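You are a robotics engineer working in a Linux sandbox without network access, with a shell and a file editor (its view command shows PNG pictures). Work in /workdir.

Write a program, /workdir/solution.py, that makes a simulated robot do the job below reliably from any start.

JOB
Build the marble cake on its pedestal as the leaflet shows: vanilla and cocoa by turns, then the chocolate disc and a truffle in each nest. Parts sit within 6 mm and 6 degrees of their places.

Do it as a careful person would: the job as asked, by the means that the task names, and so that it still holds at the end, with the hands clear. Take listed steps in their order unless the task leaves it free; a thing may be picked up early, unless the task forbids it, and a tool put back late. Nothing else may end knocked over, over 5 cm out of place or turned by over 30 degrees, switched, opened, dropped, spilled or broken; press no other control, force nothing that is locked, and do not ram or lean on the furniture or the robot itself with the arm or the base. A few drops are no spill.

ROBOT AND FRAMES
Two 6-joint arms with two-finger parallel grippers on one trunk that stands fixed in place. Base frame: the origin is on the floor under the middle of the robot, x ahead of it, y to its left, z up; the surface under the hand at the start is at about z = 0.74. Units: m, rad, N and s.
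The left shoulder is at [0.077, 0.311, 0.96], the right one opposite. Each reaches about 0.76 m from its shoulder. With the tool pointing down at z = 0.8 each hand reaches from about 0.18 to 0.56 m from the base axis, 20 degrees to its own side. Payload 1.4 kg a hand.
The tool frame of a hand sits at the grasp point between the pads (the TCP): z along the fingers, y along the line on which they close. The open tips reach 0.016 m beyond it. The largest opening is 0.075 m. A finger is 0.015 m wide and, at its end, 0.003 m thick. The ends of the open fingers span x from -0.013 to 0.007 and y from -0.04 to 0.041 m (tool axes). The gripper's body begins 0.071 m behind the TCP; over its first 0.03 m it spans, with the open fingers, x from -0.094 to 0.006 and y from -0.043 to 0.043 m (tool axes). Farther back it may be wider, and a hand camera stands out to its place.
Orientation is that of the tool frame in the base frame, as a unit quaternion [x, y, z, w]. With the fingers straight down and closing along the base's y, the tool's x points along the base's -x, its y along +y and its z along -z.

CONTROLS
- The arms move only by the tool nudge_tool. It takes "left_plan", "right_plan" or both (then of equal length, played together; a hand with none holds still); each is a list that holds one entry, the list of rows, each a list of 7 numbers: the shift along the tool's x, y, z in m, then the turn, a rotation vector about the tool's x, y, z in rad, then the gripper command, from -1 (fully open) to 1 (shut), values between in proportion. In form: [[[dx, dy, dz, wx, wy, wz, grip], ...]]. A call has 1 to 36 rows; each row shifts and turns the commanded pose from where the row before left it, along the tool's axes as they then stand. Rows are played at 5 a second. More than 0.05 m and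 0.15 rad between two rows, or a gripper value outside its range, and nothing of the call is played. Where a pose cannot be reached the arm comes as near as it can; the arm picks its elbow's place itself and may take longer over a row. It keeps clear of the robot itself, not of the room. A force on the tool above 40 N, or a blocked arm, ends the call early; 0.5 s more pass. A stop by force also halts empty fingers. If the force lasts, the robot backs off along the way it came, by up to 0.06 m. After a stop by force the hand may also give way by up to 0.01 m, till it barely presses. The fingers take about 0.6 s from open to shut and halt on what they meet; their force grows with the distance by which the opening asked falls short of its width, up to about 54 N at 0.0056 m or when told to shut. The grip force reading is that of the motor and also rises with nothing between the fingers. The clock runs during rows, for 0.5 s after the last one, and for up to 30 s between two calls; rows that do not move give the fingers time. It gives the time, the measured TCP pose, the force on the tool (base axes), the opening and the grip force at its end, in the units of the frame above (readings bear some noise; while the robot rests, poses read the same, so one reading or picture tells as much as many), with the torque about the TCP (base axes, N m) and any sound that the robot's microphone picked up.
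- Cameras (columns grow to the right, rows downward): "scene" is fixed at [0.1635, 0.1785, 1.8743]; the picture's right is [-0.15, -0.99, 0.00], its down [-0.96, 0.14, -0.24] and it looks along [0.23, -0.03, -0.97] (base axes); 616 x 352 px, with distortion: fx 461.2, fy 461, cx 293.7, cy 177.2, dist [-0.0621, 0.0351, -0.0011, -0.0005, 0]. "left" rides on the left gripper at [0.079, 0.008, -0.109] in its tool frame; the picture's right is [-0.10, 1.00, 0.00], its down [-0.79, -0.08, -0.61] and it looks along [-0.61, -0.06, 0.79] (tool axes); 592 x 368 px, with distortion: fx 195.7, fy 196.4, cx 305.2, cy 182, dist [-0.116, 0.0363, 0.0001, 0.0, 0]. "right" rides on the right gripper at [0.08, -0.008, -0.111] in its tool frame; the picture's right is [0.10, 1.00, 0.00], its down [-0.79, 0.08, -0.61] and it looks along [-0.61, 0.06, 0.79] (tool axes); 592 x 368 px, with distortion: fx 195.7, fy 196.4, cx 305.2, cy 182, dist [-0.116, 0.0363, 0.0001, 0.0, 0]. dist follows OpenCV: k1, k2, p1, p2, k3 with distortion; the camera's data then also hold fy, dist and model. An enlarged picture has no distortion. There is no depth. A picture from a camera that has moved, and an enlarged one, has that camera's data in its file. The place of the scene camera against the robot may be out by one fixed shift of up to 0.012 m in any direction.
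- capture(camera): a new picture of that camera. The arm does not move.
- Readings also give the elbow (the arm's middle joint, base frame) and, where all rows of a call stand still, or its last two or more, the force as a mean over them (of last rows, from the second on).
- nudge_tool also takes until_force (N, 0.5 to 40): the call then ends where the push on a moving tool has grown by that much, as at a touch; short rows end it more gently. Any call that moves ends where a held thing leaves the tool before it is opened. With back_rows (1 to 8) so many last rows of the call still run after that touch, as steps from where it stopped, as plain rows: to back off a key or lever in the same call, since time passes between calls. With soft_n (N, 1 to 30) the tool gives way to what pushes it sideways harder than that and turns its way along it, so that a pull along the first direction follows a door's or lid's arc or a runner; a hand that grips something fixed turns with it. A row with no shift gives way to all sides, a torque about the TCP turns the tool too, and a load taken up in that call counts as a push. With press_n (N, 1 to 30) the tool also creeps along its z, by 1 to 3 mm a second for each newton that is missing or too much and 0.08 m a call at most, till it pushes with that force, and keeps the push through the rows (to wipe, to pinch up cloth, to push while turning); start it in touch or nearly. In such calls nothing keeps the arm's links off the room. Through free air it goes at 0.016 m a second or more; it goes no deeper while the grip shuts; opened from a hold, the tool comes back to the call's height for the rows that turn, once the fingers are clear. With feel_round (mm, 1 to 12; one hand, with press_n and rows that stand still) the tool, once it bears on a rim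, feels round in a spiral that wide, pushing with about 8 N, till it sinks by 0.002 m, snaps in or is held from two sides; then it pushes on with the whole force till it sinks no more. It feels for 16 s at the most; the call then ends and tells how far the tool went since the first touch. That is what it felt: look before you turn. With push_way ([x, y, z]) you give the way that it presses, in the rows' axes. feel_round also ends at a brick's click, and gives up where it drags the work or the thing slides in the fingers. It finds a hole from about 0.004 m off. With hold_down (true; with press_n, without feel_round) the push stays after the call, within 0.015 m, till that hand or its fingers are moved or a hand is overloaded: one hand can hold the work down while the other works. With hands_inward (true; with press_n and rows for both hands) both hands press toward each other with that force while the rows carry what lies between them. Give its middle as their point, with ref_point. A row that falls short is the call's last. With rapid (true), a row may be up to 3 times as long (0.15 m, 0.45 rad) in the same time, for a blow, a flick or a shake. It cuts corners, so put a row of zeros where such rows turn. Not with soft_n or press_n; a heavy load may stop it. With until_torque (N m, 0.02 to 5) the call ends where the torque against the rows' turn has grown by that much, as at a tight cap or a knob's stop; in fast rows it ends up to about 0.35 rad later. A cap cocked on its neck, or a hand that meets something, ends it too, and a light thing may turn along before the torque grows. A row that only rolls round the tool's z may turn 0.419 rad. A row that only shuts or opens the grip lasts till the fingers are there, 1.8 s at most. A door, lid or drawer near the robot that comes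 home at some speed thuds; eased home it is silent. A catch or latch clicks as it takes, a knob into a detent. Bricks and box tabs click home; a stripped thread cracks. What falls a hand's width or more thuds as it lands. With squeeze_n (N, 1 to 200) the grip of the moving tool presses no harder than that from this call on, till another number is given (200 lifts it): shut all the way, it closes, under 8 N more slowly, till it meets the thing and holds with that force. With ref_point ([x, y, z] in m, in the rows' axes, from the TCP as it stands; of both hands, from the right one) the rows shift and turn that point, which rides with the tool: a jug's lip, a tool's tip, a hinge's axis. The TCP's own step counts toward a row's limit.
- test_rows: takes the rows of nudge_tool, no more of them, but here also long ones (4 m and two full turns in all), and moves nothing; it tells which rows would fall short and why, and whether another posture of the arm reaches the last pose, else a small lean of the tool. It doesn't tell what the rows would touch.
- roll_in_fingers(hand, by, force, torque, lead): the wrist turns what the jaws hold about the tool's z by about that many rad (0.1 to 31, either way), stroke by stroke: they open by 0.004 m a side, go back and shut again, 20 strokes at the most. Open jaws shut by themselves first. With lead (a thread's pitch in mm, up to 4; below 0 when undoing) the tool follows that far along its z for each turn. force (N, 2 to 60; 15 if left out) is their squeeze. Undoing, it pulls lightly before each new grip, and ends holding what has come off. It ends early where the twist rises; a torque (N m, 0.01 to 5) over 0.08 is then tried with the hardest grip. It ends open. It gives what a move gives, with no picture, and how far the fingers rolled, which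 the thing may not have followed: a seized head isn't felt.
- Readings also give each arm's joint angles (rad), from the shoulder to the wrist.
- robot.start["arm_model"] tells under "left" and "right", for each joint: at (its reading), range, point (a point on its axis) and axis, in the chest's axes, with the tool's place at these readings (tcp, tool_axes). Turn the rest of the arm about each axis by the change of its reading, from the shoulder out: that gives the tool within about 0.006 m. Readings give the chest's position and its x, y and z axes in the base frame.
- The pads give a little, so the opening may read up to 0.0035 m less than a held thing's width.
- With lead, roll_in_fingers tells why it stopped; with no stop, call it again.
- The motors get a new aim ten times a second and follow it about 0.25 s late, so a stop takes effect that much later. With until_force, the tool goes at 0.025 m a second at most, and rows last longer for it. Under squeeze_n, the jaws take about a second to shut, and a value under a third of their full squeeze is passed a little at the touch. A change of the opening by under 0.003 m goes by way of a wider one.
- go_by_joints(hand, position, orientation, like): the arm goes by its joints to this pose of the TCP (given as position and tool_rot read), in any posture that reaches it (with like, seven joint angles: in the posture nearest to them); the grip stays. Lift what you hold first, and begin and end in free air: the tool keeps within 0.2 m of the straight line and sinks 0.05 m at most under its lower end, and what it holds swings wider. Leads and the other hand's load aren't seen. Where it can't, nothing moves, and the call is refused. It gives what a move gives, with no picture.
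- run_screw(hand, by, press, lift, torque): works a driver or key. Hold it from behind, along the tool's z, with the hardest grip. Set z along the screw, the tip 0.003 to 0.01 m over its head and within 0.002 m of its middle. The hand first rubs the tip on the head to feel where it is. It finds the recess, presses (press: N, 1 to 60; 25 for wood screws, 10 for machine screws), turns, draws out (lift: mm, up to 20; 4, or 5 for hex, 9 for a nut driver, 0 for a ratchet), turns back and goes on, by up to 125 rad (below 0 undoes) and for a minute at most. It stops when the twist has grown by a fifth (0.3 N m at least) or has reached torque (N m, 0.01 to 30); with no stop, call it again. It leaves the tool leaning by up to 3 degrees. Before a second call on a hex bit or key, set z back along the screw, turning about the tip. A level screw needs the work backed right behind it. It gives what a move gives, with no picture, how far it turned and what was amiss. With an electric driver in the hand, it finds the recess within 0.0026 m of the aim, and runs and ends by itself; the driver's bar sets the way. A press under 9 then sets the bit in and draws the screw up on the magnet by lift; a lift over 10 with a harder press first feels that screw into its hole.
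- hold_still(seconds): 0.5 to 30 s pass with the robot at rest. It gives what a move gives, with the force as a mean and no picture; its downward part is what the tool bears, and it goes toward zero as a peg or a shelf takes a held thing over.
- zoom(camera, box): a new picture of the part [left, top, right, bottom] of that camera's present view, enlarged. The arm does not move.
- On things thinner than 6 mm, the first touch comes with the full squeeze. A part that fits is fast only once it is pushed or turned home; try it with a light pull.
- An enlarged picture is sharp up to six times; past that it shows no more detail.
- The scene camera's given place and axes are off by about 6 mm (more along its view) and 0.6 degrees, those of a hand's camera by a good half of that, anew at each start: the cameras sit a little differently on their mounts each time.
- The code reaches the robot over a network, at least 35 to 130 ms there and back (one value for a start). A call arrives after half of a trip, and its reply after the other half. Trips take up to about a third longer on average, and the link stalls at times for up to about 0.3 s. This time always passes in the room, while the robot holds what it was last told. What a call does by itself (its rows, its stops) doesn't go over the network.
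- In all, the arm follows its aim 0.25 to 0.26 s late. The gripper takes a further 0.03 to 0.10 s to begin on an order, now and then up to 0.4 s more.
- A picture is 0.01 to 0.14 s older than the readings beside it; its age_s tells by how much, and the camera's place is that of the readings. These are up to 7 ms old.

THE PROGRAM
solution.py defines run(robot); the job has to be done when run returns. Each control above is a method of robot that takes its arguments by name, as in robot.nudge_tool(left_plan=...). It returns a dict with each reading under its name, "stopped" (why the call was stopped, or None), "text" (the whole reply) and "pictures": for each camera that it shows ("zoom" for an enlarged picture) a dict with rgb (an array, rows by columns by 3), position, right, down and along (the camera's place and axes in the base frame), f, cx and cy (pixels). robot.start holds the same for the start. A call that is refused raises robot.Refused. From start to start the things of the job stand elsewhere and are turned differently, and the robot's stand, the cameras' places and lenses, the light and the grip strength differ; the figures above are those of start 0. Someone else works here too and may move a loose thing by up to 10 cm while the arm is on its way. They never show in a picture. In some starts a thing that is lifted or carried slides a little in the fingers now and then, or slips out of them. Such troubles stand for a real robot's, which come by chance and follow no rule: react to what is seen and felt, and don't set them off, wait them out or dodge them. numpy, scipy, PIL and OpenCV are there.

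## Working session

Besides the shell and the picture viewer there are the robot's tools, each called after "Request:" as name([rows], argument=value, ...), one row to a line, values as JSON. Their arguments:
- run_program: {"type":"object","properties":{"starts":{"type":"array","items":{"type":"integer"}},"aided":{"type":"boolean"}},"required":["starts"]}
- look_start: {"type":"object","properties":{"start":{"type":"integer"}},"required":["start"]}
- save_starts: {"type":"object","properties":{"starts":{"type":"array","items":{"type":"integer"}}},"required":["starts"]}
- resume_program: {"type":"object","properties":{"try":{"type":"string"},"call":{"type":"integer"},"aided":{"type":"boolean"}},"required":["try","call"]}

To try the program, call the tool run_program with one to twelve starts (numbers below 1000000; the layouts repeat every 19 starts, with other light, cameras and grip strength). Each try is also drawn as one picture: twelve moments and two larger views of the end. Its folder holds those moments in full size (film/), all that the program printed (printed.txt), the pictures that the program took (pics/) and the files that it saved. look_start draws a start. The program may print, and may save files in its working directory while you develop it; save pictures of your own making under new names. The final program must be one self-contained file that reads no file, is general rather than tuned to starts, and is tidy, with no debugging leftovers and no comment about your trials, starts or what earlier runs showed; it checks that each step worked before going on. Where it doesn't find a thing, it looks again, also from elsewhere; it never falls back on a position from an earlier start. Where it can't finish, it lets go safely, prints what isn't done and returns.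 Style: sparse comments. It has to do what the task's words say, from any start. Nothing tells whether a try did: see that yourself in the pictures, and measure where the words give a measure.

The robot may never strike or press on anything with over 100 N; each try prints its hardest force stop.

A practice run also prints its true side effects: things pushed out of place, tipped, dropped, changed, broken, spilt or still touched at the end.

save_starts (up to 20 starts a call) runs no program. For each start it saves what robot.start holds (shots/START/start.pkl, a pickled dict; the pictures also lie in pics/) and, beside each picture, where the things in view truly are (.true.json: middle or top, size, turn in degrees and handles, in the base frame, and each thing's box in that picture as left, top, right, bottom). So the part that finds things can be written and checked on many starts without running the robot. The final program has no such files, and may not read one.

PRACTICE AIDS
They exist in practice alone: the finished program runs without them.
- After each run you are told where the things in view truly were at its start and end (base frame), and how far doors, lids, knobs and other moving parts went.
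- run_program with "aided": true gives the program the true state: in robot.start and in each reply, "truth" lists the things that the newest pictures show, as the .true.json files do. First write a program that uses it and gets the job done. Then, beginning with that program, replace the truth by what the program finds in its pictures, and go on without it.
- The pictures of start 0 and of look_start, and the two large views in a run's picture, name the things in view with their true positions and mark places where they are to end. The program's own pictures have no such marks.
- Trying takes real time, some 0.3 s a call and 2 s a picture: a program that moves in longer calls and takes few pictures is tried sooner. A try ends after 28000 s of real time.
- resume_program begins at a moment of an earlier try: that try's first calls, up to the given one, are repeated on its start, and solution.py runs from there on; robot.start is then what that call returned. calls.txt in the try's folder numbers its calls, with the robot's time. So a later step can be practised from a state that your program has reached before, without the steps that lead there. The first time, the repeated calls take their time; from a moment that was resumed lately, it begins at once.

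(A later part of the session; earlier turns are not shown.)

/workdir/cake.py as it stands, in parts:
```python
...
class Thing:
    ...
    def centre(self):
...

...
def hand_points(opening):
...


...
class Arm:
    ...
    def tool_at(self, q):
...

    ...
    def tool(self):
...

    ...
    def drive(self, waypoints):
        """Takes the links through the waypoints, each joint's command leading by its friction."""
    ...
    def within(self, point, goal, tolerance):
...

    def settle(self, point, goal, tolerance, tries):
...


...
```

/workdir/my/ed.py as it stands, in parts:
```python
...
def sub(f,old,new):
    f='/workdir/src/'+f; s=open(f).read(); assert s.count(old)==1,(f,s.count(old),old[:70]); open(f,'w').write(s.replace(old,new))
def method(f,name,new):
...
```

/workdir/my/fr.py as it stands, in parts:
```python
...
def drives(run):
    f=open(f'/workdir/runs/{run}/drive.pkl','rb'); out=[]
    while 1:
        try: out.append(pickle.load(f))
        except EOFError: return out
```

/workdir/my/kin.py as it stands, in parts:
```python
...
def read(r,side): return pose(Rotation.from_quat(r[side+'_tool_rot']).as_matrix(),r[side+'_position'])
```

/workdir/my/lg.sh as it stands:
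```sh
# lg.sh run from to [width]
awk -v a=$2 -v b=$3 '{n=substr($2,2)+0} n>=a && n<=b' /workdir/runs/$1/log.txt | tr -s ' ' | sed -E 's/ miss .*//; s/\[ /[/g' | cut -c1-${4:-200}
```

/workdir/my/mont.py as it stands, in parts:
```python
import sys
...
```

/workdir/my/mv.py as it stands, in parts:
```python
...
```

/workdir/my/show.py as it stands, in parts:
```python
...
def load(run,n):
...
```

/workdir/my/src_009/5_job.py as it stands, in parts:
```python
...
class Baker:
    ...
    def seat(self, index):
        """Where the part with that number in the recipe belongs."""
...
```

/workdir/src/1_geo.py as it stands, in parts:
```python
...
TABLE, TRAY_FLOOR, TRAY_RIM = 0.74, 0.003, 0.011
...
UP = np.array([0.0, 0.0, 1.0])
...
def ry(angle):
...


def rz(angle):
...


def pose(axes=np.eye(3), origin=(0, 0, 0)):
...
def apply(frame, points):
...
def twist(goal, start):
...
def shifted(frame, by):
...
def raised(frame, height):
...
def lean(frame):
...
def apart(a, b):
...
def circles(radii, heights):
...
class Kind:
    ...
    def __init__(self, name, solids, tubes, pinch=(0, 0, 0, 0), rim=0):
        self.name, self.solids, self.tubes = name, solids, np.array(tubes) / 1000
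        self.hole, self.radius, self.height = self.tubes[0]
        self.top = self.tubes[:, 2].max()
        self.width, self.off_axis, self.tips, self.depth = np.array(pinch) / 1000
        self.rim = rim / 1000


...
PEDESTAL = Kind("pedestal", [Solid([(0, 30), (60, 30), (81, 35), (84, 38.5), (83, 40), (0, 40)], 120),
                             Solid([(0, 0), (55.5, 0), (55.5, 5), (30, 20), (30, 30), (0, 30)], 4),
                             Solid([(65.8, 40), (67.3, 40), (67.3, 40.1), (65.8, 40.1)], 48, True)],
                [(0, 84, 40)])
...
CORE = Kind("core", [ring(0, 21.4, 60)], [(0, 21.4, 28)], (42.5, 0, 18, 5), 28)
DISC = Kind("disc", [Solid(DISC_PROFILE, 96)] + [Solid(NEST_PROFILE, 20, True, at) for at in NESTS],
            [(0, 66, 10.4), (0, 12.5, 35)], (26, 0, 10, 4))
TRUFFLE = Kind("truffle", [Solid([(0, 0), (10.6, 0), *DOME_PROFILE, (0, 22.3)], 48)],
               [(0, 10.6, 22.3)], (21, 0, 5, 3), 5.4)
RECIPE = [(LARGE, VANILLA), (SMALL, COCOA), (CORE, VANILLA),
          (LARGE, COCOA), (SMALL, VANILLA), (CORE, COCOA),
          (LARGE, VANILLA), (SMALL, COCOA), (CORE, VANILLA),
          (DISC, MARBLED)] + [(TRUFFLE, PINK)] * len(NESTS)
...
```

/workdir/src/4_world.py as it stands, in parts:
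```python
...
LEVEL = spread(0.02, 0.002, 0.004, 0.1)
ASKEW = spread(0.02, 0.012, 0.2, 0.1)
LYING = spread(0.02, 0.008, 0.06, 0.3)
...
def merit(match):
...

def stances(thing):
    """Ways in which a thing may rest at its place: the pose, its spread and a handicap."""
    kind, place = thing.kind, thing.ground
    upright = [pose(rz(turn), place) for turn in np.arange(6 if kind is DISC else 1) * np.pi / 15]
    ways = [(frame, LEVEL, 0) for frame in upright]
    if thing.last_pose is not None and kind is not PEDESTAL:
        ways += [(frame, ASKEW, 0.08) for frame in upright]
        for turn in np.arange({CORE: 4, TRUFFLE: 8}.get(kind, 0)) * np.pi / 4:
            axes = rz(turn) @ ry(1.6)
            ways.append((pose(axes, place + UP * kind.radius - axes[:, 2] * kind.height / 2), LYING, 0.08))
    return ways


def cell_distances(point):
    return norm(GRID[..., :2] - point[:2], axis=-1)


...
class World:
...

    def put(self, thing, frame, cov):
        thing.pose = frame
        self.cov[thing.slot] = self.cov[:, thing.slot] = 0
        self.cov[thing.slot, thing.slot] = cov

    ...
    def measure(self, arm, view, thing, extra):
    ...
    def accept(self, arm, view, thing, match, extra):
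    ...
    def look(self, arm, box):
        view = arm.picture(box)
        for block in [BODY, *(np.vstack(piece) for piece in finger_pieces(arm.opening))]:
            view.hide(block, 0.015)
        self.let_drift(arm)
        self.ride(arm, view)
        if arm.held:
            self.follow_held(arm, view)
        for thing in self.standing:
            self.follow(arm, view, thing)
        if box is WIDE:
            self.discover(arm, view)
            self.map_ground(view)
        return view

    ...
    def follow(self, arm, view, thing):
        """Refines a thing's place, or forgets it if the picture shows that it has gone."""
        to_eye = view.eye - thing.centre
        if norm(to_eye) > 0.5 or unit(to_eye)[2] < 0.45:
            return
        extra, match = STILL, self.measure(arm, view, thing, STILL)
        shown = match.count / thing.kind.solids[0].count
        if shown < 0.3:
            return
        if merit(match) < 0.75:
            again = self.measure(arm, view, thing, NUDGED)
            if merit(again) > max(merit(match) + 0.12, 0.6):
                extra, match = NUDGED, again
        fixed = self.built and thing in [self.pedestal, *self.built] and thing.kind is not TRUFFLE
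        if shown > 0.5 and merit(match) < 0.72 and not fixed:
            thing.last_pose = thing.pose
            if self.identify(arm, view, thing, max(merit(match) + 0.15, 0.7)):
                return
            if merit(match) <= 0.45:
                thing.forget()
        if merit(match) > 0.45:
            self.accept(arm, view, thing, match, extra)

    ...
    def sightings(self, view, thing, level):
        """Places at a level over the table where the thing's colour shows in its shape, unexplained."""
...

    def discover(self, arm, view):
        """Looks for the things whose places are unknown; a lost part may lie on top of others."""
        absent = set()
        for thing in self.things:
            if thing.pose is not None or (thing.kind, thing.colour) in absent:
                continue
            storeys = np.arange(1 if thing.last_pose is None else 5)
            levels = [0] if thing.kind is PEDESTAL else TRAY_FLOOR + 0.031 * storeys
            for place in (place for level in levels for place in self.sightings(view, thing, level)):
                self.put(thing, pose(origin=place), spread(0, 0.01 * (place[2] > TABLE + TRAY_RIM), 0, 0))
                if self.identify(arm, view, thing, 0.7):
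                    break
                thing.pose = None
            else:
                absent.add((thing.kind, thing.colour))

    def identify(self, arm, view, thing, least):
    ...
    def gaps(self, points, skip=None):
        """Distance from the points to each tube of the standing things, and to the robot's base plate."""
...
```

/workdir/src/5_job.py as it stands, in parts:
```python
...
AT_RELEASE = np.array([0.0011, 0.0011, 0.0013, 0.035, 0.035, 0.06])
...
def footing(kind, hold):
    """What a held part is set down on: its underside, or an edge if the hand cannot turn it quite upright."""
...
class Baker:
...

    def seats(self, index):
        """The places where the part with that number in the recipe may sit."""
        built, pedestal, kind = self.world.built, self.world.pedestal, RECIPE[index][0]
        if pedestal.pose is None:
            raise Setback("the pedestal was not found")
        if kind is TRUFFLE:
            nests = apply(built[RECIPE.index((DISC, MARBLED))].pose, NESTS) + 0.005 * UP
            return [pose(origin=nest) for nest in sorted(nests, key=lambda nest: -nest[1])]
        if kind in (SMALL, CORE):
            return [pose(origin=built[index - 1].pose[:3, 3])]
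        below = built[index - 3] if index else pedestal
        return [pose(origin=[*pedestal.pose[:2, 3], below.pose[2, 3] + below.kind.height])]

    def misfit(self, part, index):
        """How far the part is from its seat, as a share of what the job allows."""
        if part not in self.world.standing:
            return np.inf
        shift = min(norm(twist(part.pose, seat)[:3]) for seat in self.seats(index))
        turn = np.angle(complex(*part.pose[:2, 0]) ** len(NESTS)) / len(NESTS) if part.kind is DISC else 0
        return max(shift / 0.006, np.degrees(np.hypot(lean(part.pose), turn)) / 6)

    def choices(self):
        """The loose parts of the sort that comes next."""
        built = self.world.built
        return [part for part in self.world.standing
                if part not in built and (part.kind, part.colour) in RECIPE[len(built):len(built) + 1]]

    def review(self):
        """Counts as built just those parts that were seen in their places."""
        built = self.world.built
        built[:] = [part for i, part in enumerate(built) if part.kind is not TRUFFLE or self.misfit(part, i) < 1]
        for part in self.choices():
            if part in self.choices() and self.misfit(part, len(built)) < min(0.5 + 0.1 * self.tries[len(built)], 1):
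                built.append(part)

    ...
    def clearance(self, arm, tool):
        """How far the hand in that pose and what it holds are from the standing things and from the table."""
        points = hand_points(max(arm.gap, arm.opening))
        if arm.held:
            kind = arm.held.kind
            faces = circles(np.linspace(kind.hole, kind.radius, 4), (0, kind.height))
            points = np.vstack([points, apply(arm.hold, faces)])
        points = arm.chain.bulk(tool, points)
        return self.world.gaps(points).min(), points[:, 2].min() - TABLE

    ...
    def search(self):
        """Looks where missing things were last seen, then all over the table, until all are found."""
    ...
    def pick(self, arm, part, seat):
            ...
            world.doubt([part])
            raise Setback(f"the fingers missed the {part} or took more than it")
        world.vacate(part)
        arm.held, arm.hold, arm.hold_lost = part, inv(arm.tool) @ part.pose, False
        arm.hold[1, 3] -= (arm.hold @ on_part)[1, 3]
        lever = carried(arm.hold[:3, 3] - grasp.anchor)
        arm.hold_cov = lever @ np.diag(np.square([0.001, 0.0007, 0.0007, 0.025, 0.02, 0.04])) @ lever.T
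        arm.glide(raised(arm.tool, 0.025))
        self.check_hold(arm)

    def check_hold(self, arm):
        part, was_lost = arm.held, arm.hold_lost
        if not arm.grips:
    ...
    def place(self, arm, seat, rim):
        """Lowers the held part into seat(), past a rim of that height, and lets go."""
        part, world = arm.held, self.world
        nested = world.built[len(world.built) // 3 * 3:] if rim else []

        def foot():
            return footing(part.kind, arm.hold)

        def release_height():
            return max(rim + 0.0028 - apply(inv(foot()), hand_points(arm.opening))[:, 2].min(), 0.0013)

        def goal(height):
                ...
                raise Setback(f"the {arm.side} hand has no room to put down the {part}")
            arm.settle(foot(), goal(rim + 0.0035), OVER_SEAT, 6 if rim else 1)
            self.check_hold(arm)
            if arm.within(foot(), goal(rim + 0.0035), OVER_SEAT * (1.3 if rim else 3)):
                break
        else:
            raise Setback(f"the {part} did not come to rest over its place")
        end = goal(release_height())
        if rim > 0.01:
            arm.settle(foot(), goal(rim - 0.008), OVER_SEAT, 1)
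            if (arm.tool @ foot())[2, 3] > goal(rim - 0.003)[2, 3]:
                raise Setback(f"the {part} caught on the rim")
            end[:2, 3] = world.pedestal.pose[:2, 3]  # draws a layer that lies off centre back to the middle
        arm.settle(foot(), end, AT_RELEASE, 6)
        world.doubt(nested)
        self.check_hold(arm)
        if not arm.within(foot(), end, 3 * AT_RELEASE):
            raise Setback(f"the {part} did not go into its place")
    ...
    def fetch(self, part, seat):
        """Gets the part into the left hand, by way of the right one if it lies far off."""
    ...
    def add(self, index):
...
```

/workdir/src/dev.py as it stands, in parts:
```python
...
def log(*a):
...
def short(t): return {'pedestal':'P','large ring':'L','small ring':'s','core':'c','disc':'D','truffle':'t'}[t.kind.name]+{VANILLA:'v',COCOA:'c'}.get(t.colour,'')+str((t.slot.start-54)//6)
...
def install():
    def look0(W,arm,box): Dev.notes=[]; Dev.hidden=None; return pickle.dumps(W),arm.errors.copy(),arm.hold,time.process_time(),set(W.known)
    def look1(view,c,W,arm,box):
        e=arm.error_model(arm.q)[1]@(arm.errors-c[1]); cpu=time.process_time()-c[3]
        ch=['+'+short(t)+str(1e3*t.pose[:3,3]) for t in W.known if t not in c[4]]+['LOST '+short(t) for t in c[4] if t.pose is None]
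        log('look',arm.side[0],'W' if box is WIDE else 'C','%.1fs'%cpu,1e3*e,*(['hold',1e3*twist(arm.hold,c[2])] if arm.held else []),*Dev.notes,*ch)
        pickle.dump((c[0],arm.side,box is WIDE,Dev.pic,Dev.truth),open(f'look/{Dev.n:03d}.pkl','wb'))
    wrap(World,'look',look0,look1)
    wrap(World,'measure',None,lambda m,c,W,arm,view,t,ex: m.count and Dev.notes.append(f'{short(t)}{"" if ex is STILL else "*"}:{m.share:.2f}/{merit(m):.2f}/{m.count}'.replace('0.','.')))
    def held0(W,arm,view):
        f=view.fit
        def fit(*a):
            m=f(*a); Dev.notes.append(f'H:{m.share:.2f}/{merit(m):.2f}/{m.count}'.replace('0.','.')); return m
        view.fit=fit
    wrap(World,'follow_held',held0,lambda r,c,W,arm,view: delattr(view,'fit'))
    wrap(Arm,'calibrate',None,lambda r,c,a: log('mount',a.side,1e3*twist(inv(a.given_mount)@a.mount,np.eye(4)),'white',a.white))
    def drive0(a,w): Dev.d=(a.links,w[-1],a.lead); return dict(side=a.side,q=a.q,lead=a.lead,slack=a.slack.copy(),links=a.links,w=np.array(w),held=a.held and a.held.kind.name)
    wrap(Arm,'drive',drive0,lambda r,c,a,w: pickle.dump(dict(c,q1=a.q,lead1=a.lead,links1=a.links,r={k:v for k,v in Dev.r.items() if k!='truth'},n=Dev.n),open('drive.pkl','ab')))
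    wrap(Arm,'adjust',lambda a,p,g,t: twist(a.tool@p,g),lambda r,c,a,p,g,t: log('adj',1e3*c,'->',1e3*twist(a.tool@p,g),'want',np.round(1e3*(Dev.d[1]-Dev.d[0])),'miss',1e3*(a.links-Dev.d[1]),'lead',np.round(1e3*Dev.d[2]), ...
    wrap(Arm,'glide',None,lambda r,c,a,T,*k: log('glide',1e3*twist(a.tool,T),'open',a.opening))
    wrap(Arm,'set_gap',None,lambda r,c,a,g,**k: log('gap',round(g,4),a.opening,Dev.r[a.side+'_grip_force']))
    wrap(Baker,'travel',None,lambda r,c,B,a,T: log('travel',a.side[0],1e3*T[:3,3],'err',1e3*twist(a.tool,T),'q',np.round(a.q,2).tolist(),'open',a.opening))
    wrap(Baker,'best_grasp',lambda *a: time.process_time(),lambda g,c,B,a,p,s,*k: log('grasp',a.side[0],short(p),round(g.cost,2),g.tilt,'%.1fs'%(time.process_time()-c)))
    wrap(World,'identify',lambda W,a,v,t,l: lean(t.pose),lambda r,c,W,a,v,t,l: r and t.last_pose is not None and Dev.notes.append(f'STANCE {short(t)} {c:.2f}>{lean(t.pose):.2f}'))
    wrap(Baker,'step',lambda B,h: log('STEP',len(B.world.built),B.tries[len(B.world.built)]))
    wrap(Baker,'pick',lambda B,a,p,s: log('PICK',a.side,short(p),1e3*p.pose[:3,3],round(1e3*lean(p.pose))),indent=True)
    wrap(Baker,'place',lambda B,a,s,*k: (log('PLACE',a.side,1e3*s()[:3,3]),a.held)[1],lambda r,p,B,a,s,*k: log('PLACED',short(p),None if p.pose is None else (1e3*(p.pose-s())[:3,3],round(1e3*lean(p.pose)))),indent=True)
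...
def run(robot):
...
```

View /workdir/my/a.png

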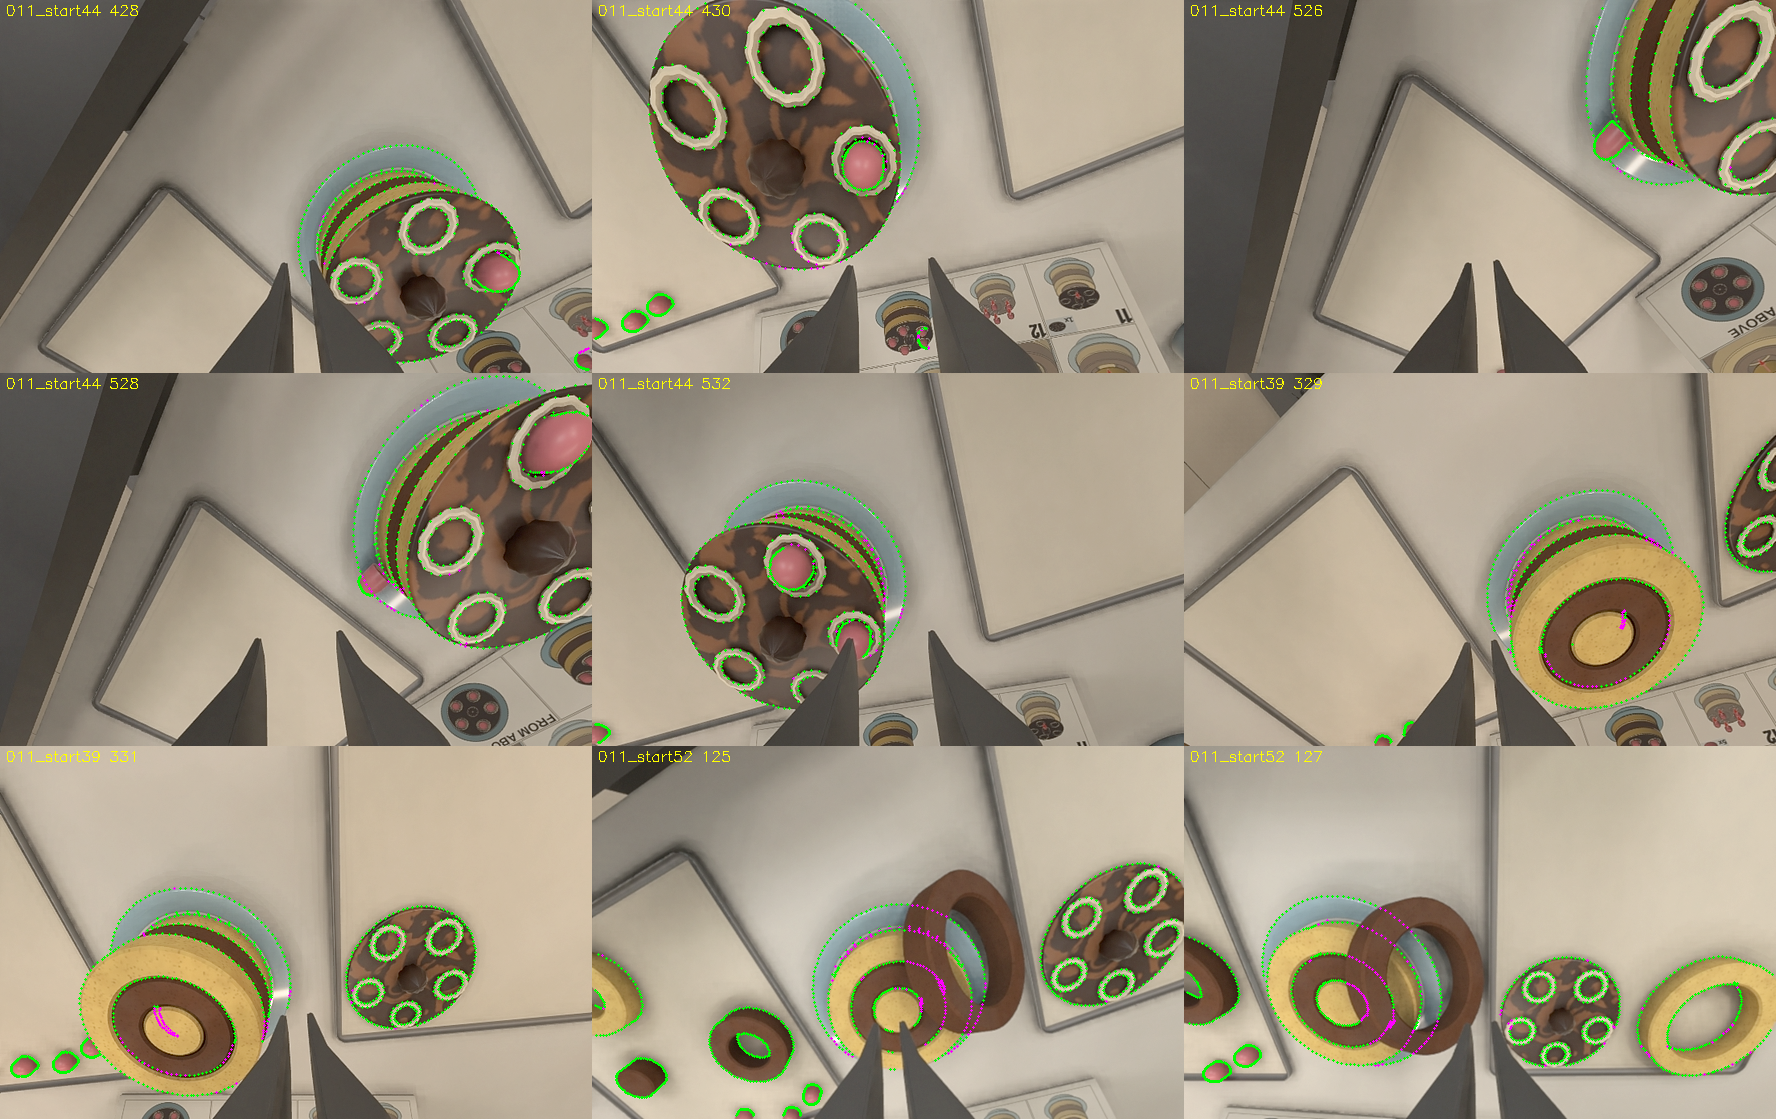

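```bash
cd /workdir; cat > /tmp/e6.py <<'E'
import sys,re; sys.path.insert(0,'/workdir/my')
from ed import *
g,w,j='1_geo.py','4_world.py','5_job.py'
s=open('/workdir/src/'+j).read()
seats=s[s.index('    def seats(self, index):'):s.index('    def misfit(')]
sub(j,seats,'')
s=open('/workdir/src/'+j).read().replace('self.seats(','self.world.seats('); open('/workdir/src/'+j,'w').write(s)
seats=seats.replace('self.world.built, self.world.pedestal','self.built, self.pedestal')
sub(w,'''    def put(self, thing''',seats+'''    def is_due(self, thing):
        return thing not in self.built and (thing.kind, thing.colour) in RECIPE[len(self.built):][:1]

    def put(self, thing''')
method(j,'choices','''
    def choices(self):
        return list(filter(self.world.is_due, self.world.standing))
''')
sub(j,'if part in self.choices() and self.misfit','if self.world.is_due(part) and self.misfit')
s=open('/workdir/src/'+w).read()
sub(w,s[s.index('def stances(thing):'):s.index('def cell_distances(')],'''def stances(thing, place):
    """Ways in which a thing may rest at a place: the pose, its spread and a handicap."""
    kind = thing.kind
    turns = np.arange(6 if kind is DISC else 1) * np.pi / 15
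    ways = [(pose(rz(turn), place), LEVEL, 0) for turn in turns]
    if thing.last_pose is not None and kind is not PEDESTAL:
        ways += [(pose(rz(turn), place), ASKEW, 0.08) for turn in turns]
        tilt, middle, extra = (1.6, kind.radius, LYING) if kind in (CORE, TRUFFLE) else (0.6, kind.height / 2, ASKEW)
        for way, turn in itertools.product(np.arange(4 if kind is CORE else 8) * np.pi / 4, turns[::2]):
            axes = rz(way) @ ry(tilt) @ rz(turn)
            ways.append((pose(axes, place + UP * middle - axes[:, 2] * kind.height / 2), extra, 0.08))
    return ways


''')
method(w,'discover','''
    def discover(self, arm, view):
        """Looks for the things whose places are unknown; a lost part may lie on others or in its seat."""
        absent = set()
        for thing in self.things:
            if thing.pose is not None or (thing.kind, thing.colour) in absent:
                continue
            storeys = np.arange(1 if thing.last_pose is None else 5)
            levels = [0] if thing.kind is PEDESTAL else TRAY_FLOOR + 0.031 * storeys
            places = [place for level in levels for place in self.sightings(view, thing, level)]
            if places and self.built and self.is_due(thing):
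                places = [seat[:3, 3] for seat in self.vacancies()] + places
            self.put(thing, None, 0)
            if not self.identify(arm, view, thing, places, 0.7):
                absent.add((thing.kind, thing.colour))
''')
method(w,'identify','''
    def identify(self, arm, view, thing, places, least):
        """Takes the place and stance that fit the thing best, if they score at least that much."""
        best = (least, thing.pose, None, None)
        for frame, extra, handicap in (stance for place in places for stance in stances(thing, place)):
            thing.pose = frame
            match = self.measure(arm, view, thing, extra)
            score = merit(match) - handicap
            enough = max((0.9 if handicap else 0.6) * thing.kind.solids[0].count, 52)
            if score > best[0] and match.count > enough and self.supports(thing, shifted(frame, match.step)):
                best = (score, frame, match, extra)
                if score > 0.88:
                    break
        _, thing.pose, match, extra = best
        if match:
            self.accept(arm, view, thing, match, extra)
        return bool(match)

    def supports(self, thing, frame):
        """Whether the thing would rest on something in that pose, without sinking into it."""
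        points = apply(frame, thing.kind.faces)
        gap, height = self.gaps(points, thing).min(), points[:, 2].min() - TABLE
        return (gap < 0.008 or height < 0.02) and gap > -0.008 and height > -0.02
''')
sub(w,'self.identify(arm, view, thing, max(merit','self.identify(arm, view, thing, [thing.ground], max(merit')
sub(w,'''    def is_due(self''','''    def vacancies(self):
        """The free seats for the part that comes next."""
        filled = [part.pose for part in self.standing if part in self.built and part.kind is TRUFFLE]
        return [seat for seat in self.seats(len(self.built)) if all(apart(seat, other) > 0.02 for other in filled)]

    def is_due(self''')
sub(g,'''        self.top = self.tubes[:, 2].max()
''','''        self.top = self.tubes[:, 2].max()
        self.faces = circles(np.linspace(self.hole, self.radius, 4), (0, self.height))
''')
sub(j,'''            kind = arm.held.kind
            faces = circles(np.linspace(kind.hole, kind.radius, 4), (0, kind.height))
            points = np.vstack([points, apply(arm.hold, faces)])
''','''            points = np.vstack([points, apply(arm.hold, arm.held.kind.faces)])
''')
sub(j,'''        seats, number = self.world.seats(index), 0
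        if kind is TRUFFLE:
            placed = [other.pose for other in self.world.built if other.kind is TRUFFLE]
            number = np.argmin([any(apart(seat, other) < 0.02 for other in placed) for seat in seats])
        self.fetch(part, raised(seats[number], max(kind.rim - kind.tips + 0.003, 0)))
        if footing(kind, left.hold) is left.hold:
            self.place(left, lambda: self.world.seats(index)[number], kind.rim)
''','''        seat = self.world.vacancies()[0]
        self.fetch(part, raised(seat, max(kind.rim - kind.tips + 0.003, 0)))
        if footing(kind, left.hold) is left.hold:
            self.place(left, lambda: self.world.seat_near(index, seat), kind.rim)
''')
sub(j,'''shift = min(norm(twist(part.pose, seat)[:3]) for seat in self.world.seats(index))''','''shift = norm(twist(part.pose, self.world.seat_near(index, part.pose))[:3])''')
sub(w,'''    def vacancies(self''','''    def seat_near(self, index, frame):
        return min(self.seats(index), key=lambda seat: apart(seat, frame))

    def vacancies(self''')
sub('dev.py','''lambda W,a,v,t,l: lean(t.pose),lambda r,c,W,a,v,t,l:''','''lambda W,a,v,t,*l: -1 if t.pose is None else lean(t.pose),lambda r,c,W,a,v,t,*l:''')
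E
python /tmp/e6.py; sh mk.sh; cat > my/evalfind.py <<'E'
import sys,re,glob,os; sys.path[:0]=['/workdir/my']
from show import *
from multiprocessing import Pool
def one(run):
    out=[]; log=open(f'/workdir/runs/{run}/log.txt').read()
    for f in sorted(glob.glob(f'/workdir/runs/{run}/look/*.pkl')):
        n=os.path.basename(f)[:-4]; W,arm,box,pic,truth=load(run,n); W.map_ground=lambda v:None
        miss=[t for t in W.things if t.pose is None]
        if not miss: continue
        t0=time.process_time(); W.look(arm,box); dt=time.process_time()-t0
        was=len(re.findall(r' \+\w+\[',re.search(r'#%d +look.*'%int(n),log)[0])); now=[t for t in miss if t.pose is not None]
        if was!=len(now) or any(t.last_pose is not None for t in now) or dt>3:
            def near(t):
                c=apply(t.pose,UP*t.kind.top/2); k=min(truth,key=lambda k:norm(k['centre']-c)); return f"{short(t)} {np.degrees(lean(t.pose)):.0f}/{k.get('tilt')} {1e3*norm(k['centre']-c):.0f}mm"
            out.append(f'{run[-2:]} #{n} {was}>{len(now)} {dt:.0f}s '+' '.join(near(t) for t in now if t.last_pose is not None))
    return out
if __name__=='__main__':
    runs=[r.split('/')[-1] for p in sys.argv[1:] for r in sorted(glob.glob(f'/workdir/runs/{p}*'))]
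    print(*sum(Pool(2).map(one,runs),[]),sep='; ')
E
python my/evalfind.py 011 009; python my/mv.py 011_start55
```

```text
39 #017 7>5 1s ; 39 #023 4>3 0s ; 39 #056 1>1 0s Lv4 0/0 5mm; 39 #115 1>1 0s cv8 0/0 7mm; 39 #240 1>1 0s Lv2 0/0 6mm; 39 #354 1>0 1s ; 39 #487 1>1 0s t11 0/0 6mm; 39 #603 1>1 0s t13 0/0 6mm; 44 #017 5>4 1s ; 44 #043 1>1 1s Lv4 12/12 3mm; 44 #077 1>1 0s sc7 12/12 3mm; 44 #138 1>1 1s Lc3 0/0 3mm; 44 #312 1>1 0s cv10 0/0 5mm; 44 #353 1>1 2s D1 16/16 4mm; 44 #428 1>0 2s ; 44 #430 1>0 2s ; 44 #436 1>0 2s ; 44 #459 1>1 1s t12 0/0 5mm; 44 #526 1>1 1s t15 93/96 12mm; 44 #528 1>1 2s t15 91/96 8mm; 44 #534 1>1 1s t15 91/96 8mm; 44 #540 1>1 1s t15 91/96 8mm; 44 #567 1>1 0s t15 92/96 7mm; 44 #615 1>1 0s t14 93/95 5mm; 52 #017 8>7 1s ; 52 #125 0>1 1s Lc3 50/50 4mm; 52 #127 0>1 1s Lc3 50/50 4mm; 52 #131 0>1 1s Lc3 50/50 4mm; 52 #146 1>1 1s Lc3 50/50 4mm; 52 #237 1>1 1s Lv2 17/17 6mm; 52 #271 1>1 0s sc7 5/5 4mm; 52 #421 1>1 0s t13 0/0 4mm; 52 #464 1>1 0s t12 0/0 4mm; 52 #511 1>1 0s t15 0/0 4mm; 55 #017 8>7 1s ; 55 #104 1>0 1s ; 55 #161 1>1 0s sv6 0/0 3mm; 55 #206 1>1 0s cc9 0/0 3mm; 55 #290 1>1 0s sc5 0/0 5mm; 55 #335 1>1 0s cv10 12/17 3mm; 55 #444 1>1 0s t15 0/95 4mm; 55 #567 1>1 0s t12 0/0 4mm; 55 #611 1>1 1s t13 0/0 3mm; 38 #017 8>7 1s ; 39 #017 7>5 1s ; 39 #023 4>3 0s ; 39 #166 1>1 0s D1 0/0 7mm; 39 #501 0>1 0s t13 93/95 7mm; 39 #503 1>1 1s t13 92/95 9mm; 41 #017 10>9 1s ; 42 #017 5>4 1s ; 42 #023 3>2 0s ; 42 #027 1>0 0s ; 44 #017 6>4 1s ; 44 #019 8>7 1s ; 45 #017 5>4 1s ; 45 #344 1>1 0s t12 3/0 5mm; 46 #017 9>4 1s ; 46 #163 1>1 0s cc9 0/0 2mm; 47 #017 7>6 1s ; 49 #023 4>3 0s ; 52 #017 8>7 1s ; 55 #017 8>7 1s ; 59 #017 6>3 1s ; 59 #019 7>6 0s 
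011_start55 #64-67 l0.78 [ 0 -1]>[1 3]; #184-187 l0.808 [ 0 -1]>[-1 -4]; #314-317 l0.836 [ 0 -1]>[-2 -4]
```

```bash
cd /workdir; grep mount runs/011_start55/log.txt runs/010_start55/log.txt | cut -c1-150; sh my/lg.sh 011_start55 54 73 230;  sh my/lg.sh 011_start55 176 193 230; python my/mv.py 010 011_start39 011_start44 011_start52
```

```text
runs/011_start55/log.txt:   5.5 #7   mount right [-0.8  1.1  1.  -0.5  0.7 -0.4] white [185.9 165.  145.1]
runs/011_start55/log.txt:  10.4 #14  mount left [ 0.   2.8  0.4 -0.1 -0.1 -0.4] white [181.9 162.  141.6]
runs/010_start55/log.txt:   5.5 #7   mount right [-0.8  1.1  1.  -0.5  0.7 -0.4] white [185.9 165.  145.1]
runs/010_start55/log.txt:  10.6 #14  mount left [ 0.   2.8  0.4 -0.1 -0.1 -0.4] white [181.9 162.  141.6]
 68.5 #54 gap 0 0.0208 15.7
 70.1 #55 glide [-0.3 0.7 -2.6 4.5 5.1 -3.1] open 0.0208
 70.1 #56 look l W 0.1s [-0. -0.4 0.4 -0.1 -1.1 -1.7] hold [1.5 0.9 0.5 -3. -0.9 25.8] H:1.00/.99/101 P0:.90/.89/39 Lv2:1.00/1.00/14 sc5:.98/.96/97 sv6:.89/.89/27 t14:1.00/.99/88
 70.1 #56 PLACE left [372.7 157. 779.1]
 73.5 #57 travel l [384.1 187.3 861.6] err [-1.4 3.4 -3.6 12.1 10. 3.4] q [-0.33, 0.5, 1.45, -1.95, 0.01, -0.13] open 0.0208
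 73.5 #58 look l W 0.1s [-0.4 0.7 -0.6 1.9 1.6 2.2] hold [0.1 0. 0.1 4.3 0.5 -0.6] H:1.00/1.00/101 P0:.98/.98/90 D1:.99/.98/165 Lv2:.99/.99/117 sc5:.95/.95/124 cv8:1.00/1.00/22 t14:1.00/1.00/56
 75.2 #59 adj [-2. 4.2 11.9 10.6 12.1 3.9] -> [0. 2.3 -0.9 -3.6 6.8 5. ] want [0. 15. 28. -58. -17. 0.]
 76.1 #60 adj [0. 2.3 -0.9 -3.6 6.8 5. ] -> [0.1 0.9 -1.5 -8.7 8.2 18.9] want [0. 0. 0. 0. -7. 17.]
 76.1 #61 look l W 0.1s [-0. -0.6 0.2 -0.4 -0.2 -1.1] hold [0. 0. 0. 2.1 0.9 -0.4] H:1.00/1.00/101 P0:.86/.85/102 D1:1.00/1.00/146 Lv2:.92/.91/121 sc5:.99/.99/114 cv8:1.00/1.00/18 t14:1.00/1.00/46
 77.8 #62 adj [0.4 0. 10.3 -9.3 7.7 18.4] -> [-0.1 -0. 0.2 -12.2 1.8 20.9] want [0. 12. 26. -42. 0. 0.]
 79.4 #63 adj [-0.4 -0.3 7.5 -12.2 1.8 20.9] -> [0.2 -0.2 0.1 -12.6 -0.5 16.7] want [0. 17. 6. -21. 0. -10.]
 79.4 #64 look l W 0.1s [0.4 -0.5 0.4 -1.3 -0.8 0.6] hold [-0.1 -0. 0. 0.8 0.3 -0.4] H:.99/.99/75 P0:.88/.86/101 D1:1.00/1.00/131 Lv2:.99/.99/123 sc5:.99/.98/84 t14:1.00/1.00/20
 80.9 #65 gap 0.0295 0.0293 0.0
 82.7 #66 glide [0.5 -0.4 -0.6 0.8 0.8 -6.3] open 0.0293
 82.7 #67 look l W 0.1s [0. -0.6 0.3 0.9 -0.5 -1. ] P0:.86/.85/97 D1:1.00/.99/152 Lv2:.99/.92/136 sc5:.97/.97/120 sc7:.89/.89/108 cv8:1.00/1.00/31 t14:1.00/1.00/44
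 82.7 #67 PLACED sc7 (array([-0.4, -1.5, -0.1]), 4)
 82.7 #67 STEP 2 1
 82.7 #67 grasp l cv8 2.59 0.4 0.3s
 82.7 #67 grasp r cv8 0.0 0.1 0.2s
 82.7 #67 PICK right cv8 [413.8 -116.7 743.2] 0
 86.1 #68 travel l [354. 359.5 940. ] err [-0. 1.8 1.1 4.9 -3.7 1.2] q [0.19, 0.43, 1.25, -1.5, 0.03, 0.0] open 0.0293
 86.1 #68 grasp r cv8 0.0 0.1 0.2s
 89.7 #69 travel r [410.5 -118.3 809.7] err [-4.2 -0.2 -1.3 -3.2 17. 7.3] q [0.5, 0.66, 1.39, -2.17, -0.0, -0.05] open 0.0561
 89.7 #70 look r W 0.1s [-0.3 -0.4 -0.4 -1.1 0.6 0.8] sc5:1.00/1.00/112 sv6:1.00/1.00/17 cv8:1.00/1.00/82 t11:1.00/1.00/47 t12:1.00/1.00/80 t13:1.00/1.00/80 t15:1.00/1.00/84
 89.7 #70 grasp r cv8 0.0 0.1 0.3s
 91.8 #71 adj [-4.3 -1.4 15.2 -4.2 15.6 4.6] -> [1.7 2. 1.9 -0.3 -7.9 4. ] want [0. 30. 16. -61. -7. -7.]
 91.8 #72 look r C 0.0s [0.2 -0.2 0. 0.6 0.9 -0.1] sc5:1.00/1.00/68 cv8:1.00/1.00/82 t11:1.00/1.00/51 t12:1.00/1.00/80 t15:1.00/1.00/84
 93.8 #73 adj [2.5 1.4 14.8 -0. -8.6 0.1] -> [1.4 0.4 1.6 0.3 -11.5 -0.2] want [0. 27. 21. -41. 0. 0.]
 242.7 #176 adj [0.4 0.3 -2.7 2.7 -2.3 -12.5] -> [0.5 -1.4 0.2 -1.3 -11.8 -4. ] want [0. -6. 0. 0. 0. 14.]
 243.6 #177 adj [0.5 -1.4 0.2 -1.3 -11.8 -4. ] -> [0.1 -0.8 0.5 0.4 -11.4 25.3] want [0. 0. 0. 0. 12. 28.]
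 243.6 #178 look l W 0.1s [0. -0.4 0.4 -1.4 -0.7 -0.9] hold [0.1 -0. -0.1 -2. 2.5 -0.6] H:.95/.95/93 P0:.97/.96/87 D1:1.00/1.00/103 Lv2:.97/.97/30 Lc3:.91/.91/99 sc5:1.00/.99/137 sc7:.79/.79/14 t11:1.00/1.00/78 t12:1.00/1.00/36 t1
 244.7 #179 adj [0.4 -1.6 1.6 3.4 -12.9 24.6] -> [-1. 0.6 -3.8 16.2 3. 9. ] want [0. 8. 0. 0. 0. -20.]
 245.7 #180 adj [-1. 0.6 -3.8 16.2 3. 9. ] -> [-0.2 -0.6 -1.9 9.5 -5.7 4.7] want [0. -11. 0. 0. 0. 0.]
 245.7 #181 look l W 0.1s [0.5 0.5 0.2 1.1 -1. 1.3] hold [0.1 -0. -0.1 -1.1 1.7 -0.3] H:.93/.93/89 P0:.95/.94/88 D1:.99/.98/101 Lv2:.97/.96/30 Lc3:.95/.94/96 sc5:1.00/.99/135 sc7:.85/.85/13 t11:1.00/1.00/46 t12:1.00/1.00/17 t14:1.
 247.4 #182 adj [0.4 -0. 10.5 14.1 -6. 5.2] -> [1.3 0.8 -0.6 10.4 -12. 7.2] want [0. 11. 27. -40. 0. 0.]
 248.4 #183 adj [1.5 0.3 2.6 10.4 -12. 7.2] -> [-0.2 0.3 -0.9 11.4 3.2 -6.2] want [0. 7. 0. 0. -7. -7.]
 248.4 #184 look l W 0.1s [-0.1 -0.3 -0.4 -0.3 0.5 -0.4] hold [-0. -0. -0.2 -0.3 2.2 -0.3] H:.91/.91/66 P0:.93/.93/86 D1:1.00/1.00/72 Lv2:.94/.94/31 Lc3:.85/.85/124 sc5:1.00/1.00/136 cv8:1.00/1.00/17 t11:1.00/1.00/18 t15:1.00/1.00
 249.9 #185 gap 0.0295 0.0299 0.2
 251.7 #186 glide [0.1 -0.6 1.2 -3.1 -3.6 -7. ] open 0.0297
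 251.7 #187 look l W 0.1s [0.4 0.4 0.5 -1. -1.5 -0.2] P0:.89/.89/88 D1:1.00/1.00/130 Lv2:.82/.82/28 Lc3:.86/.81/139 sc5:1.00/1.00/136 sv6:.75/.75/69 sv6*:.78/.78/68 cv8:.35/.35/17 t11:1.00/1.00/84 t12:1.00/1.00/52 t13:1.00/1.00/21
 251.7 #187 PLACED sv6 (array([0.1, 0.5, 0.5]), 4)
 251.7 #187 STEP 5 1
 251.7 #187 grasp l cc9 5.82 0.8 0.3s
 251.7 #187 grasp r cc9 0.23 0.1 0.3s
 251.7 #187 PICK right cc9 [280.2 -307.5 740.2] 0
 255.5 #188 travel l [354. 359.5 940. ] err [-0.5 2. 0.9 2.9 -5.2 7.2] q [0.19, 0.42, 1.26, -1.5, 0.02, 0.01] open 0.0297
 255.5 #188 grasp r cc9 0.23 0.1 0.3s
 260.4 #189 travel r [278.1 -310.5 806.7] err [-0.6 -0. 0.5 1. 0.6 -7.3] q [0.06, 0.05, 2.27, -2.43, 0.07, 0.87] open 0.0568
 260.4 #190 look r W 0.0s [-0.8 0.4 0.3 -0.2 1.2 1. ] cc9:1.00/1.00/82 cv10:1.00/.99/84
 260.4 #190 grasp r cc9 0.25 0.1 0.3s
 262.5 #191 adj [-1.2 0. 17.4 -0.9 -1.1 -7.4] -> [-2.2 0.4 -2.7 -1.7 6.1 -1.9] want [0. 68. 23. -90. 0. 7.]
 263.5 #192 adj [-2.2 0.4 -2.7 -1.7 6.1 -1.9] -> [1.6 -0.1 1.5 0.4 -13.1 -2.4] want [0. -13. 0. 0. 0. 0.]
 263.5 #193 look r C 0.0s [0.6 0.2 0.2 0.2 -1.1 0.2] cc9:1.00/.99/82 cv10:1.00/.99/57
010 
011_start39 #244-253 l0.836 [-8  1]>[1 1]; #284-287 l0.836 [0 1]>[-1 -2]
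011_start44 
011_start52 #37-39 l0.78 [-2  0]>[0 0]
```

```bash
cd /workdir; cat > my/push.py <<'E'
import sys,re,glob,os; sys.path[:0]=['/workdir/my']
from show import *
from multiprocessing import Pool
def drives(run):
    f=open(f'/workdir/runs/{run}/drive.pkl','rb'); D={}
    while True:
        try: d=pickle.load(f); D[d['n']]=d
        except EOFError: return D
def one(run):
    out=[]; log=open(f'/workdir/runs/{run}/log.txt').read(); D=drives(run)
    for m in re.finditer(r'#(\d+) +PLACED ([sc])',log):
        n=int(m[1]); W,arm,box,pic,t0=load(run,n-3); t1=load(run,n)[4]; W.map_ground=lambda v:None; W.look(arm,box)
        if arm.side!='left' or arm.held.pose[2,3]<.77: continue
        ring=W.built[-1]; tips=apply(arm.tool,hand_points(arm.opening))[:,2].min()-ring.pose[2,3]-.028
        sink=arm.tool_at(D[n-1]['links'])[:3,3]-arm.tool[:3,3]
        nm='large' if m[2]=='s' else 'small'
        g=lambda T: min([t for t in T if t['name'].startswith(nm) and 'tray' not in t['name']],key=lambda t:norm(t['centre']-ring.centre))['centre']
        held=min([t for t in t0 if ('small' if m[2]=='s' else 'core') in t['name'] and 'tray' not in t['name']],key=lambda t:norm(t['centre']-arm.held.centre))['centre']
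        d=np.subtract(g(t1),g(t0)); dz=(held[2]-g(t0)[2])-(arm.held.centre[2]-ring.centre[2])
        out.append((run[:3]+run[9:],n,m[2],1e3*tips,1e3*sink,1e3*norm(d[:2]),1e3*dz))
    return out
if __name__=='__main__':
    runs=[r.split('/')[-1] for p in sys.argv[1:] for r in sorted(glob.glob(f'/workdir/runs/{p}*'))]
    R=sum(Pool(2).map(one,runs),[]); print(len(R),'sink std',np.std([r[4] for r in R],0),'dz',np.mean([r[6] for r in R]),np.std([r[6] for r in R]))
    for r in sorted(R,key=lambda r:r[3]+r[4][2]):
        if r[5]>1.5 or r[3]+r[4][2]<1.7: print(*r[:3],'tips %.1f'%r[3],'sink',r[4],'push %.1f true-est %.1f'%r[5:])
E
python my/push.py 009 010 011
```

```text
119 sink std [0.5 0.5 0.8] dz -0.03288417212989444 0.6176499705023285
01044 283 c tips 1.6 sink [-0.7 -0.1 -2. ] push 0.0 true-est 0.9
00942 300 c tips 1.9 sink [ 0.1  0.9 -1.8] push 0.0 true-est 0.3
01155 67 s tips 2.5 sink [-1.   0.1 -2.4] push 4.1 true-est -1.6
00941 64 s tips 0.2 sink [-0.4 -0.6 -0. ] push 2.0 true-est -0.3
01144 335 c tips 0.8 sink [ 0.5  0.5 -0.5] push 0.0 true-est -0.2
01039 174 s tips 0.2 sink [ 0.4 -0.1  0.3] push 2.2 true-est 0.1
00946 290 c tips 1.0 sink [-0.1 -0.  -0.5] push 0.0 true-est 0.6
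01155 317 s tips 0.7 sink [ 0.4  1.5 -0.2] push 3.6 true-est -0.3
01152 217 c tips 1.4 sink [-0.4  0.4 -0.7] push 0.0 true-est 0.6
00942 165 s tips 1.9 sink [ 0.8  0.  -1.2] push 0.0 true-est -0.5
00945 68 s tips 3.0 sink [ 0.3  1.3 -2.2] push 0.0 true-est -0.6
00941 108 c tips 1.6 sink [-0.2  0.8 -0.7] push 0.0 true-est -0.3
01144 293 s tips 2.3 sink [ 0.4  0.6 -1.4] push 1.0 true-est 0.1
00947 181 c tips 2.5 sink [-1.2 -1.  -1.5] push 0.0 true-est 0.2
01139 223 c tips 1.6 sink [-0.7 -0.7 -0.6] push 1.0 true-est 0.0
01052 257 c tips 1.1 sink [ 0.3 -0.4 -0.1] push 0.0 true-est -0.3
01055 149 s tips 1.5 sink [-0.3 -0.  -0.5] push 0.0 true-est -1.1
00944 267 c tips 1.6 sink [-0.2 -0.6 -0.5] push 0.0 true-est 0.1
00941 283 c tips 2.8 sink [-0.7  0.5 -1.7] push 0.0 true-est 0.9
00938 88 c tips 1.8 sink [ 0.1  0.2 -0.7] push 0.0 true-est 0.2
01052 150 s tips 1.3 sink [-0.6 -0.1 -0.2] push 0.0 true-est -0.2
00947 234 s tips 2.6 sink [-0.2  0.4 -1.4] push 0.0 true-est -0.5
00949 228 s tips 1.9 sink [-0.5  0.3 -0.7] push 0.0 true-est -0.7
00938 179 c tips 2.7 sink [-0.1  0.5 -1.5] push 1.4 true-est 0.4
01155 187 s tips 1.6 sink [ 0.1  0.8 -0.5] push 3.2 true-est -1.2
00941 198 c tips 2.7 sink [-0.6  0.5 -1.6] push 1.0 true-est 1.1
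00944 88 c tips 1.9 sink [ 0.5 -0.3 -0.7] push 0.0 true-est -0.1
01139 203 s tips 3.3 sink [-0.3 -0.2 -2.1] push 0.0 true-est 0.1
00949 87 c tips 1.5 sink [ 0.2  0.5 -0.3] push 0.0 true-est 1.1
00946 111 c tips 1.4 sink [ 0.5  0.6 -0.2] push 0.0 true-est -1.3
00959 124 s tips 0.8 sink [-0.5 -0.6  0.5] push 4.1 true-est -0.6
00955 148 s tips 1.7 sink [ 0.7  1.1 -0.5] push 0.0 true-est -1.3
00946 246 s tips 1.9 sink [ 0.1  0.1 -0.7] push 0.0 true-est -0.8
01155 380 c tips 1.9 sink [-0.   0.4 -0.6] push 0.0 true-est 0.7
01055 109 c tips 2.8 sink [ 0.1 -0.2 -1.4] push 0.0 true-est 0.6
00955 187 c tips 1.7 sink [-0.3  0.5 -0.4] push 0.0 true-est 0.8
00952 110 c tips 2.1 sink [-0.8  0.1 -0.8] push 0.0 true-est 0.0
01139 287 s tips 0.9 sink [0.4 0.8 0.5] push 3.2 true-est 0.4
01044 195 c tips 2.0 sink [-0.2  0.5 -0.6] push 0.0 true-est 0.3
00942 210 c tips 1.1 sink [ 0.6 -0.5  0.3] push 0.0 true-est 0.6
01144 121 c tips 1.3 sink [0.7 1.2 0.2] push 0.0 true-est -0.0
00959 65 s tips 1.8 sink [-0.4  0.3 -0.3] push 0.0 true-est -0.4
00946 202 c tips 1.8 sink [ 0.1  0.4 -0.2] push 0.0 true-est 0.2
00955 233 s tips 1.8 sink [-0.6 -0.6 -0.2] push 0.0 true-est -1.1
01055 269 c tips 2.6 sink [-0.1  0.2 -1. ] push 0.0 true-est -0.2
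00944 188 c tips 2.4 sink [ 0.1  0.6 -0.8] push 0.0 true-est 0.6
01039 241 s tips 1.4 sink [1.9 0.4 0.3] push 0.0 true-est -0.2
01039 285 c tips 1.7 sink [ 0.1  0.3 -0.1] push 1.4 true-est 0.7
01144 95 s tips 1.7 sink [ 0.3  0.2 -0. ] push 0.0 true-est -0.2
01155 250 c tips 1.9 sink [ 0.2  0.5 -0.2] push 0.0 true-est 0.5
```

```bash
cd /workdir; cat > /tmp/e7.py <<'E'
import sys,re; sys.path.insert(0,'/workdir/my')
from ed import *
g,w,j='1_geo.py','4_world.py','5_job.py'
sub(w,'''        """Whether the thing would rest on something in that pose, without sinking into it."""
''','''        """Whether a thing that has moved would rest on something in that pose, without sinking into it."""
        if thing.last_pose is None:
            return True
''')
sub(j,'''            return max(rim + 0.0028 - apply(inv(foot()), hand_points(arm.opening))[:, 2].min(), 0.0013)
''','''            tips = apply(inv(foot()), hand_points(arm.opening))[:, 2].min()
            return max(rim + (0.005 if deep else 0.003) - tips, 0.0013)
''')
sub(j,'''        part, world = arm.held, self.world
        nested =''','''        part, world, deep = arm.held, self.world, rim > 0.01
        nested =''')
sub(j,'''        if rim > 0.01:
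''','''        if deep:
''')
sub(j,'''        self.check_hold(arm)
        if not arm.within(foot(), end, 3 * AT_RELEASE):''','''        self.check_hold(arm)
        end[2, 3] = goal(release_height())[2, 3]
        arm.settle(foot(), end, 1.7 * AT_RELEASE, 3)
        if not arm.within(foot(), end, 3 * AT_RELEASE):''')
E
python /tmp/e7.py; sh mk.sh; python my/show.py 011_start39 329 331 354 011_start55 104 | sed -E 's/ (P0|L.[0-9]|D1|s.[0-9]|t1[0-9])\*?:[^ ]*//g; s/cv[0-9]*\*://g; s/0\././g' | cut -c1-600
```

```text
011_start39 329 1.00/1.00/38 1.00/1.00/38 .97/.97/35 .62/.61/39 .47/.46/49 .60/.59/47 .25/.25/79 .38/.37/64 .30/.30/63 .34/.34/64 .31/.30/65 .41/.40/64 .62/.62/37 .70/.70/37 .56/.56/32 .62/.62/40 .54/.54/39 .39/.39/36 .54/.53/56 .15/.15/71 .58/.58/52 .54/.54/52 .44/.44/52 .46/.46/56 1.00/1.00/38 .49/.48/47 .59/.59/49 .54/.54/48 .54/.54/46 .43/.42/47 .51/.51/47 .40/.39/50 .24/.24/74 .25/.20/73 .31/.31/68 .52/.52/42 .39/.39/41 .45/.45/38 .44/.44/43 .47/.46/43 .37/.37/43
011_start39 331 cc9:.00/.00/14 1.00/1.00/38 1.00/1.00/38 .69/.69/39 .43/.42/53 .62/.62/47 1.00/1.00/39 1.00/1.00/38 .13/.08/31 .25/.24/69 .42/.41/62 .32/.31/73
011_start39 354 cc9:.00/.00/14 1.00/1.00/38 1.00/1.00/38 .55/.55/40 .49/.48/49 .66/.66/50 .89/.89/38 1.00/1.00/38 1.00/1.00/38 .24/.24/74 .39/.38/62 .26/.25/86
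011_start55 104 .75/.74/44 .73/.73/45 .57/.56/47 .45/.42/47 .31/.30/71 .25/.24/67 .82/.82/17 .33/.32/86 .34/.33/86 .26/.25/82 .17/.17/86 .23/.23/86 .24/.24/86 .86/.85/28 .87/.86/30 .53/.53/47 .27/.27/48 .44/.43/48 .42/.41/48 .82/.81/28 1.00/.99/18 .54/.54/35 .47/.44/47 .44/.42/48 .39/.36/56 .37/.37/78 .43/.43/81 .42/.42/72 .36/.36/74 .30/.30/86 .26/.26/77 .90/.90/52 .94/.94/50 .57/.57/54 .44/.44/59 .28/.27/80 .32/.32/75 .46/.45/68 .52/.52/67 .53/.53/57 .38/.38/61 .43/.43/69 .32/.32/66 .71/.71/42 .91/.91/46 .76/.76/46 .82/.81/45 .33/.33/48 .32/.31/50 .41/.41/61 .06/.05/72 .42/.41/53 .39/.39/59 
```

```bash
cd /workdir; cat > /tmp/e8.py <<'E'
import sys,re; sys.path.insert(0,'/workdir/my')
from ed import *
g,w,j='1_geo.py','4_world.py','5_job.py'
sub(w,'''            enough = max((0.9 if handicap else 0.6) * thing.kind.solids[0].count, 52)
''','''            enough = thing.kind.solids[0].count * (1.1 if thing.kind is TRUFFLE else 0.75 if handicap else 0.6)
''')
E
python /tmp/e8.py; sh mk.sh; python my/evalfind.py 011 009 | sed 's/; /\n/g' | awk '{split($3,a,">"); if (a[1]!=a[2] || $5 ~ /^c/) print}' | tr '\n' ';'; rm my/chaos.txt; cp cake.py solution.py; python -m pyflakes cake.py 2>&1 | head; wc -l cake.py; awk 'length>120' cake.py
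```

```text
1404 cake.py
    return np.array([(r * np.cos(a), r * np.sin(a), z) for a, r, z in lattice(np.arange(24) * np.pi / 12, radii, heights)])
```

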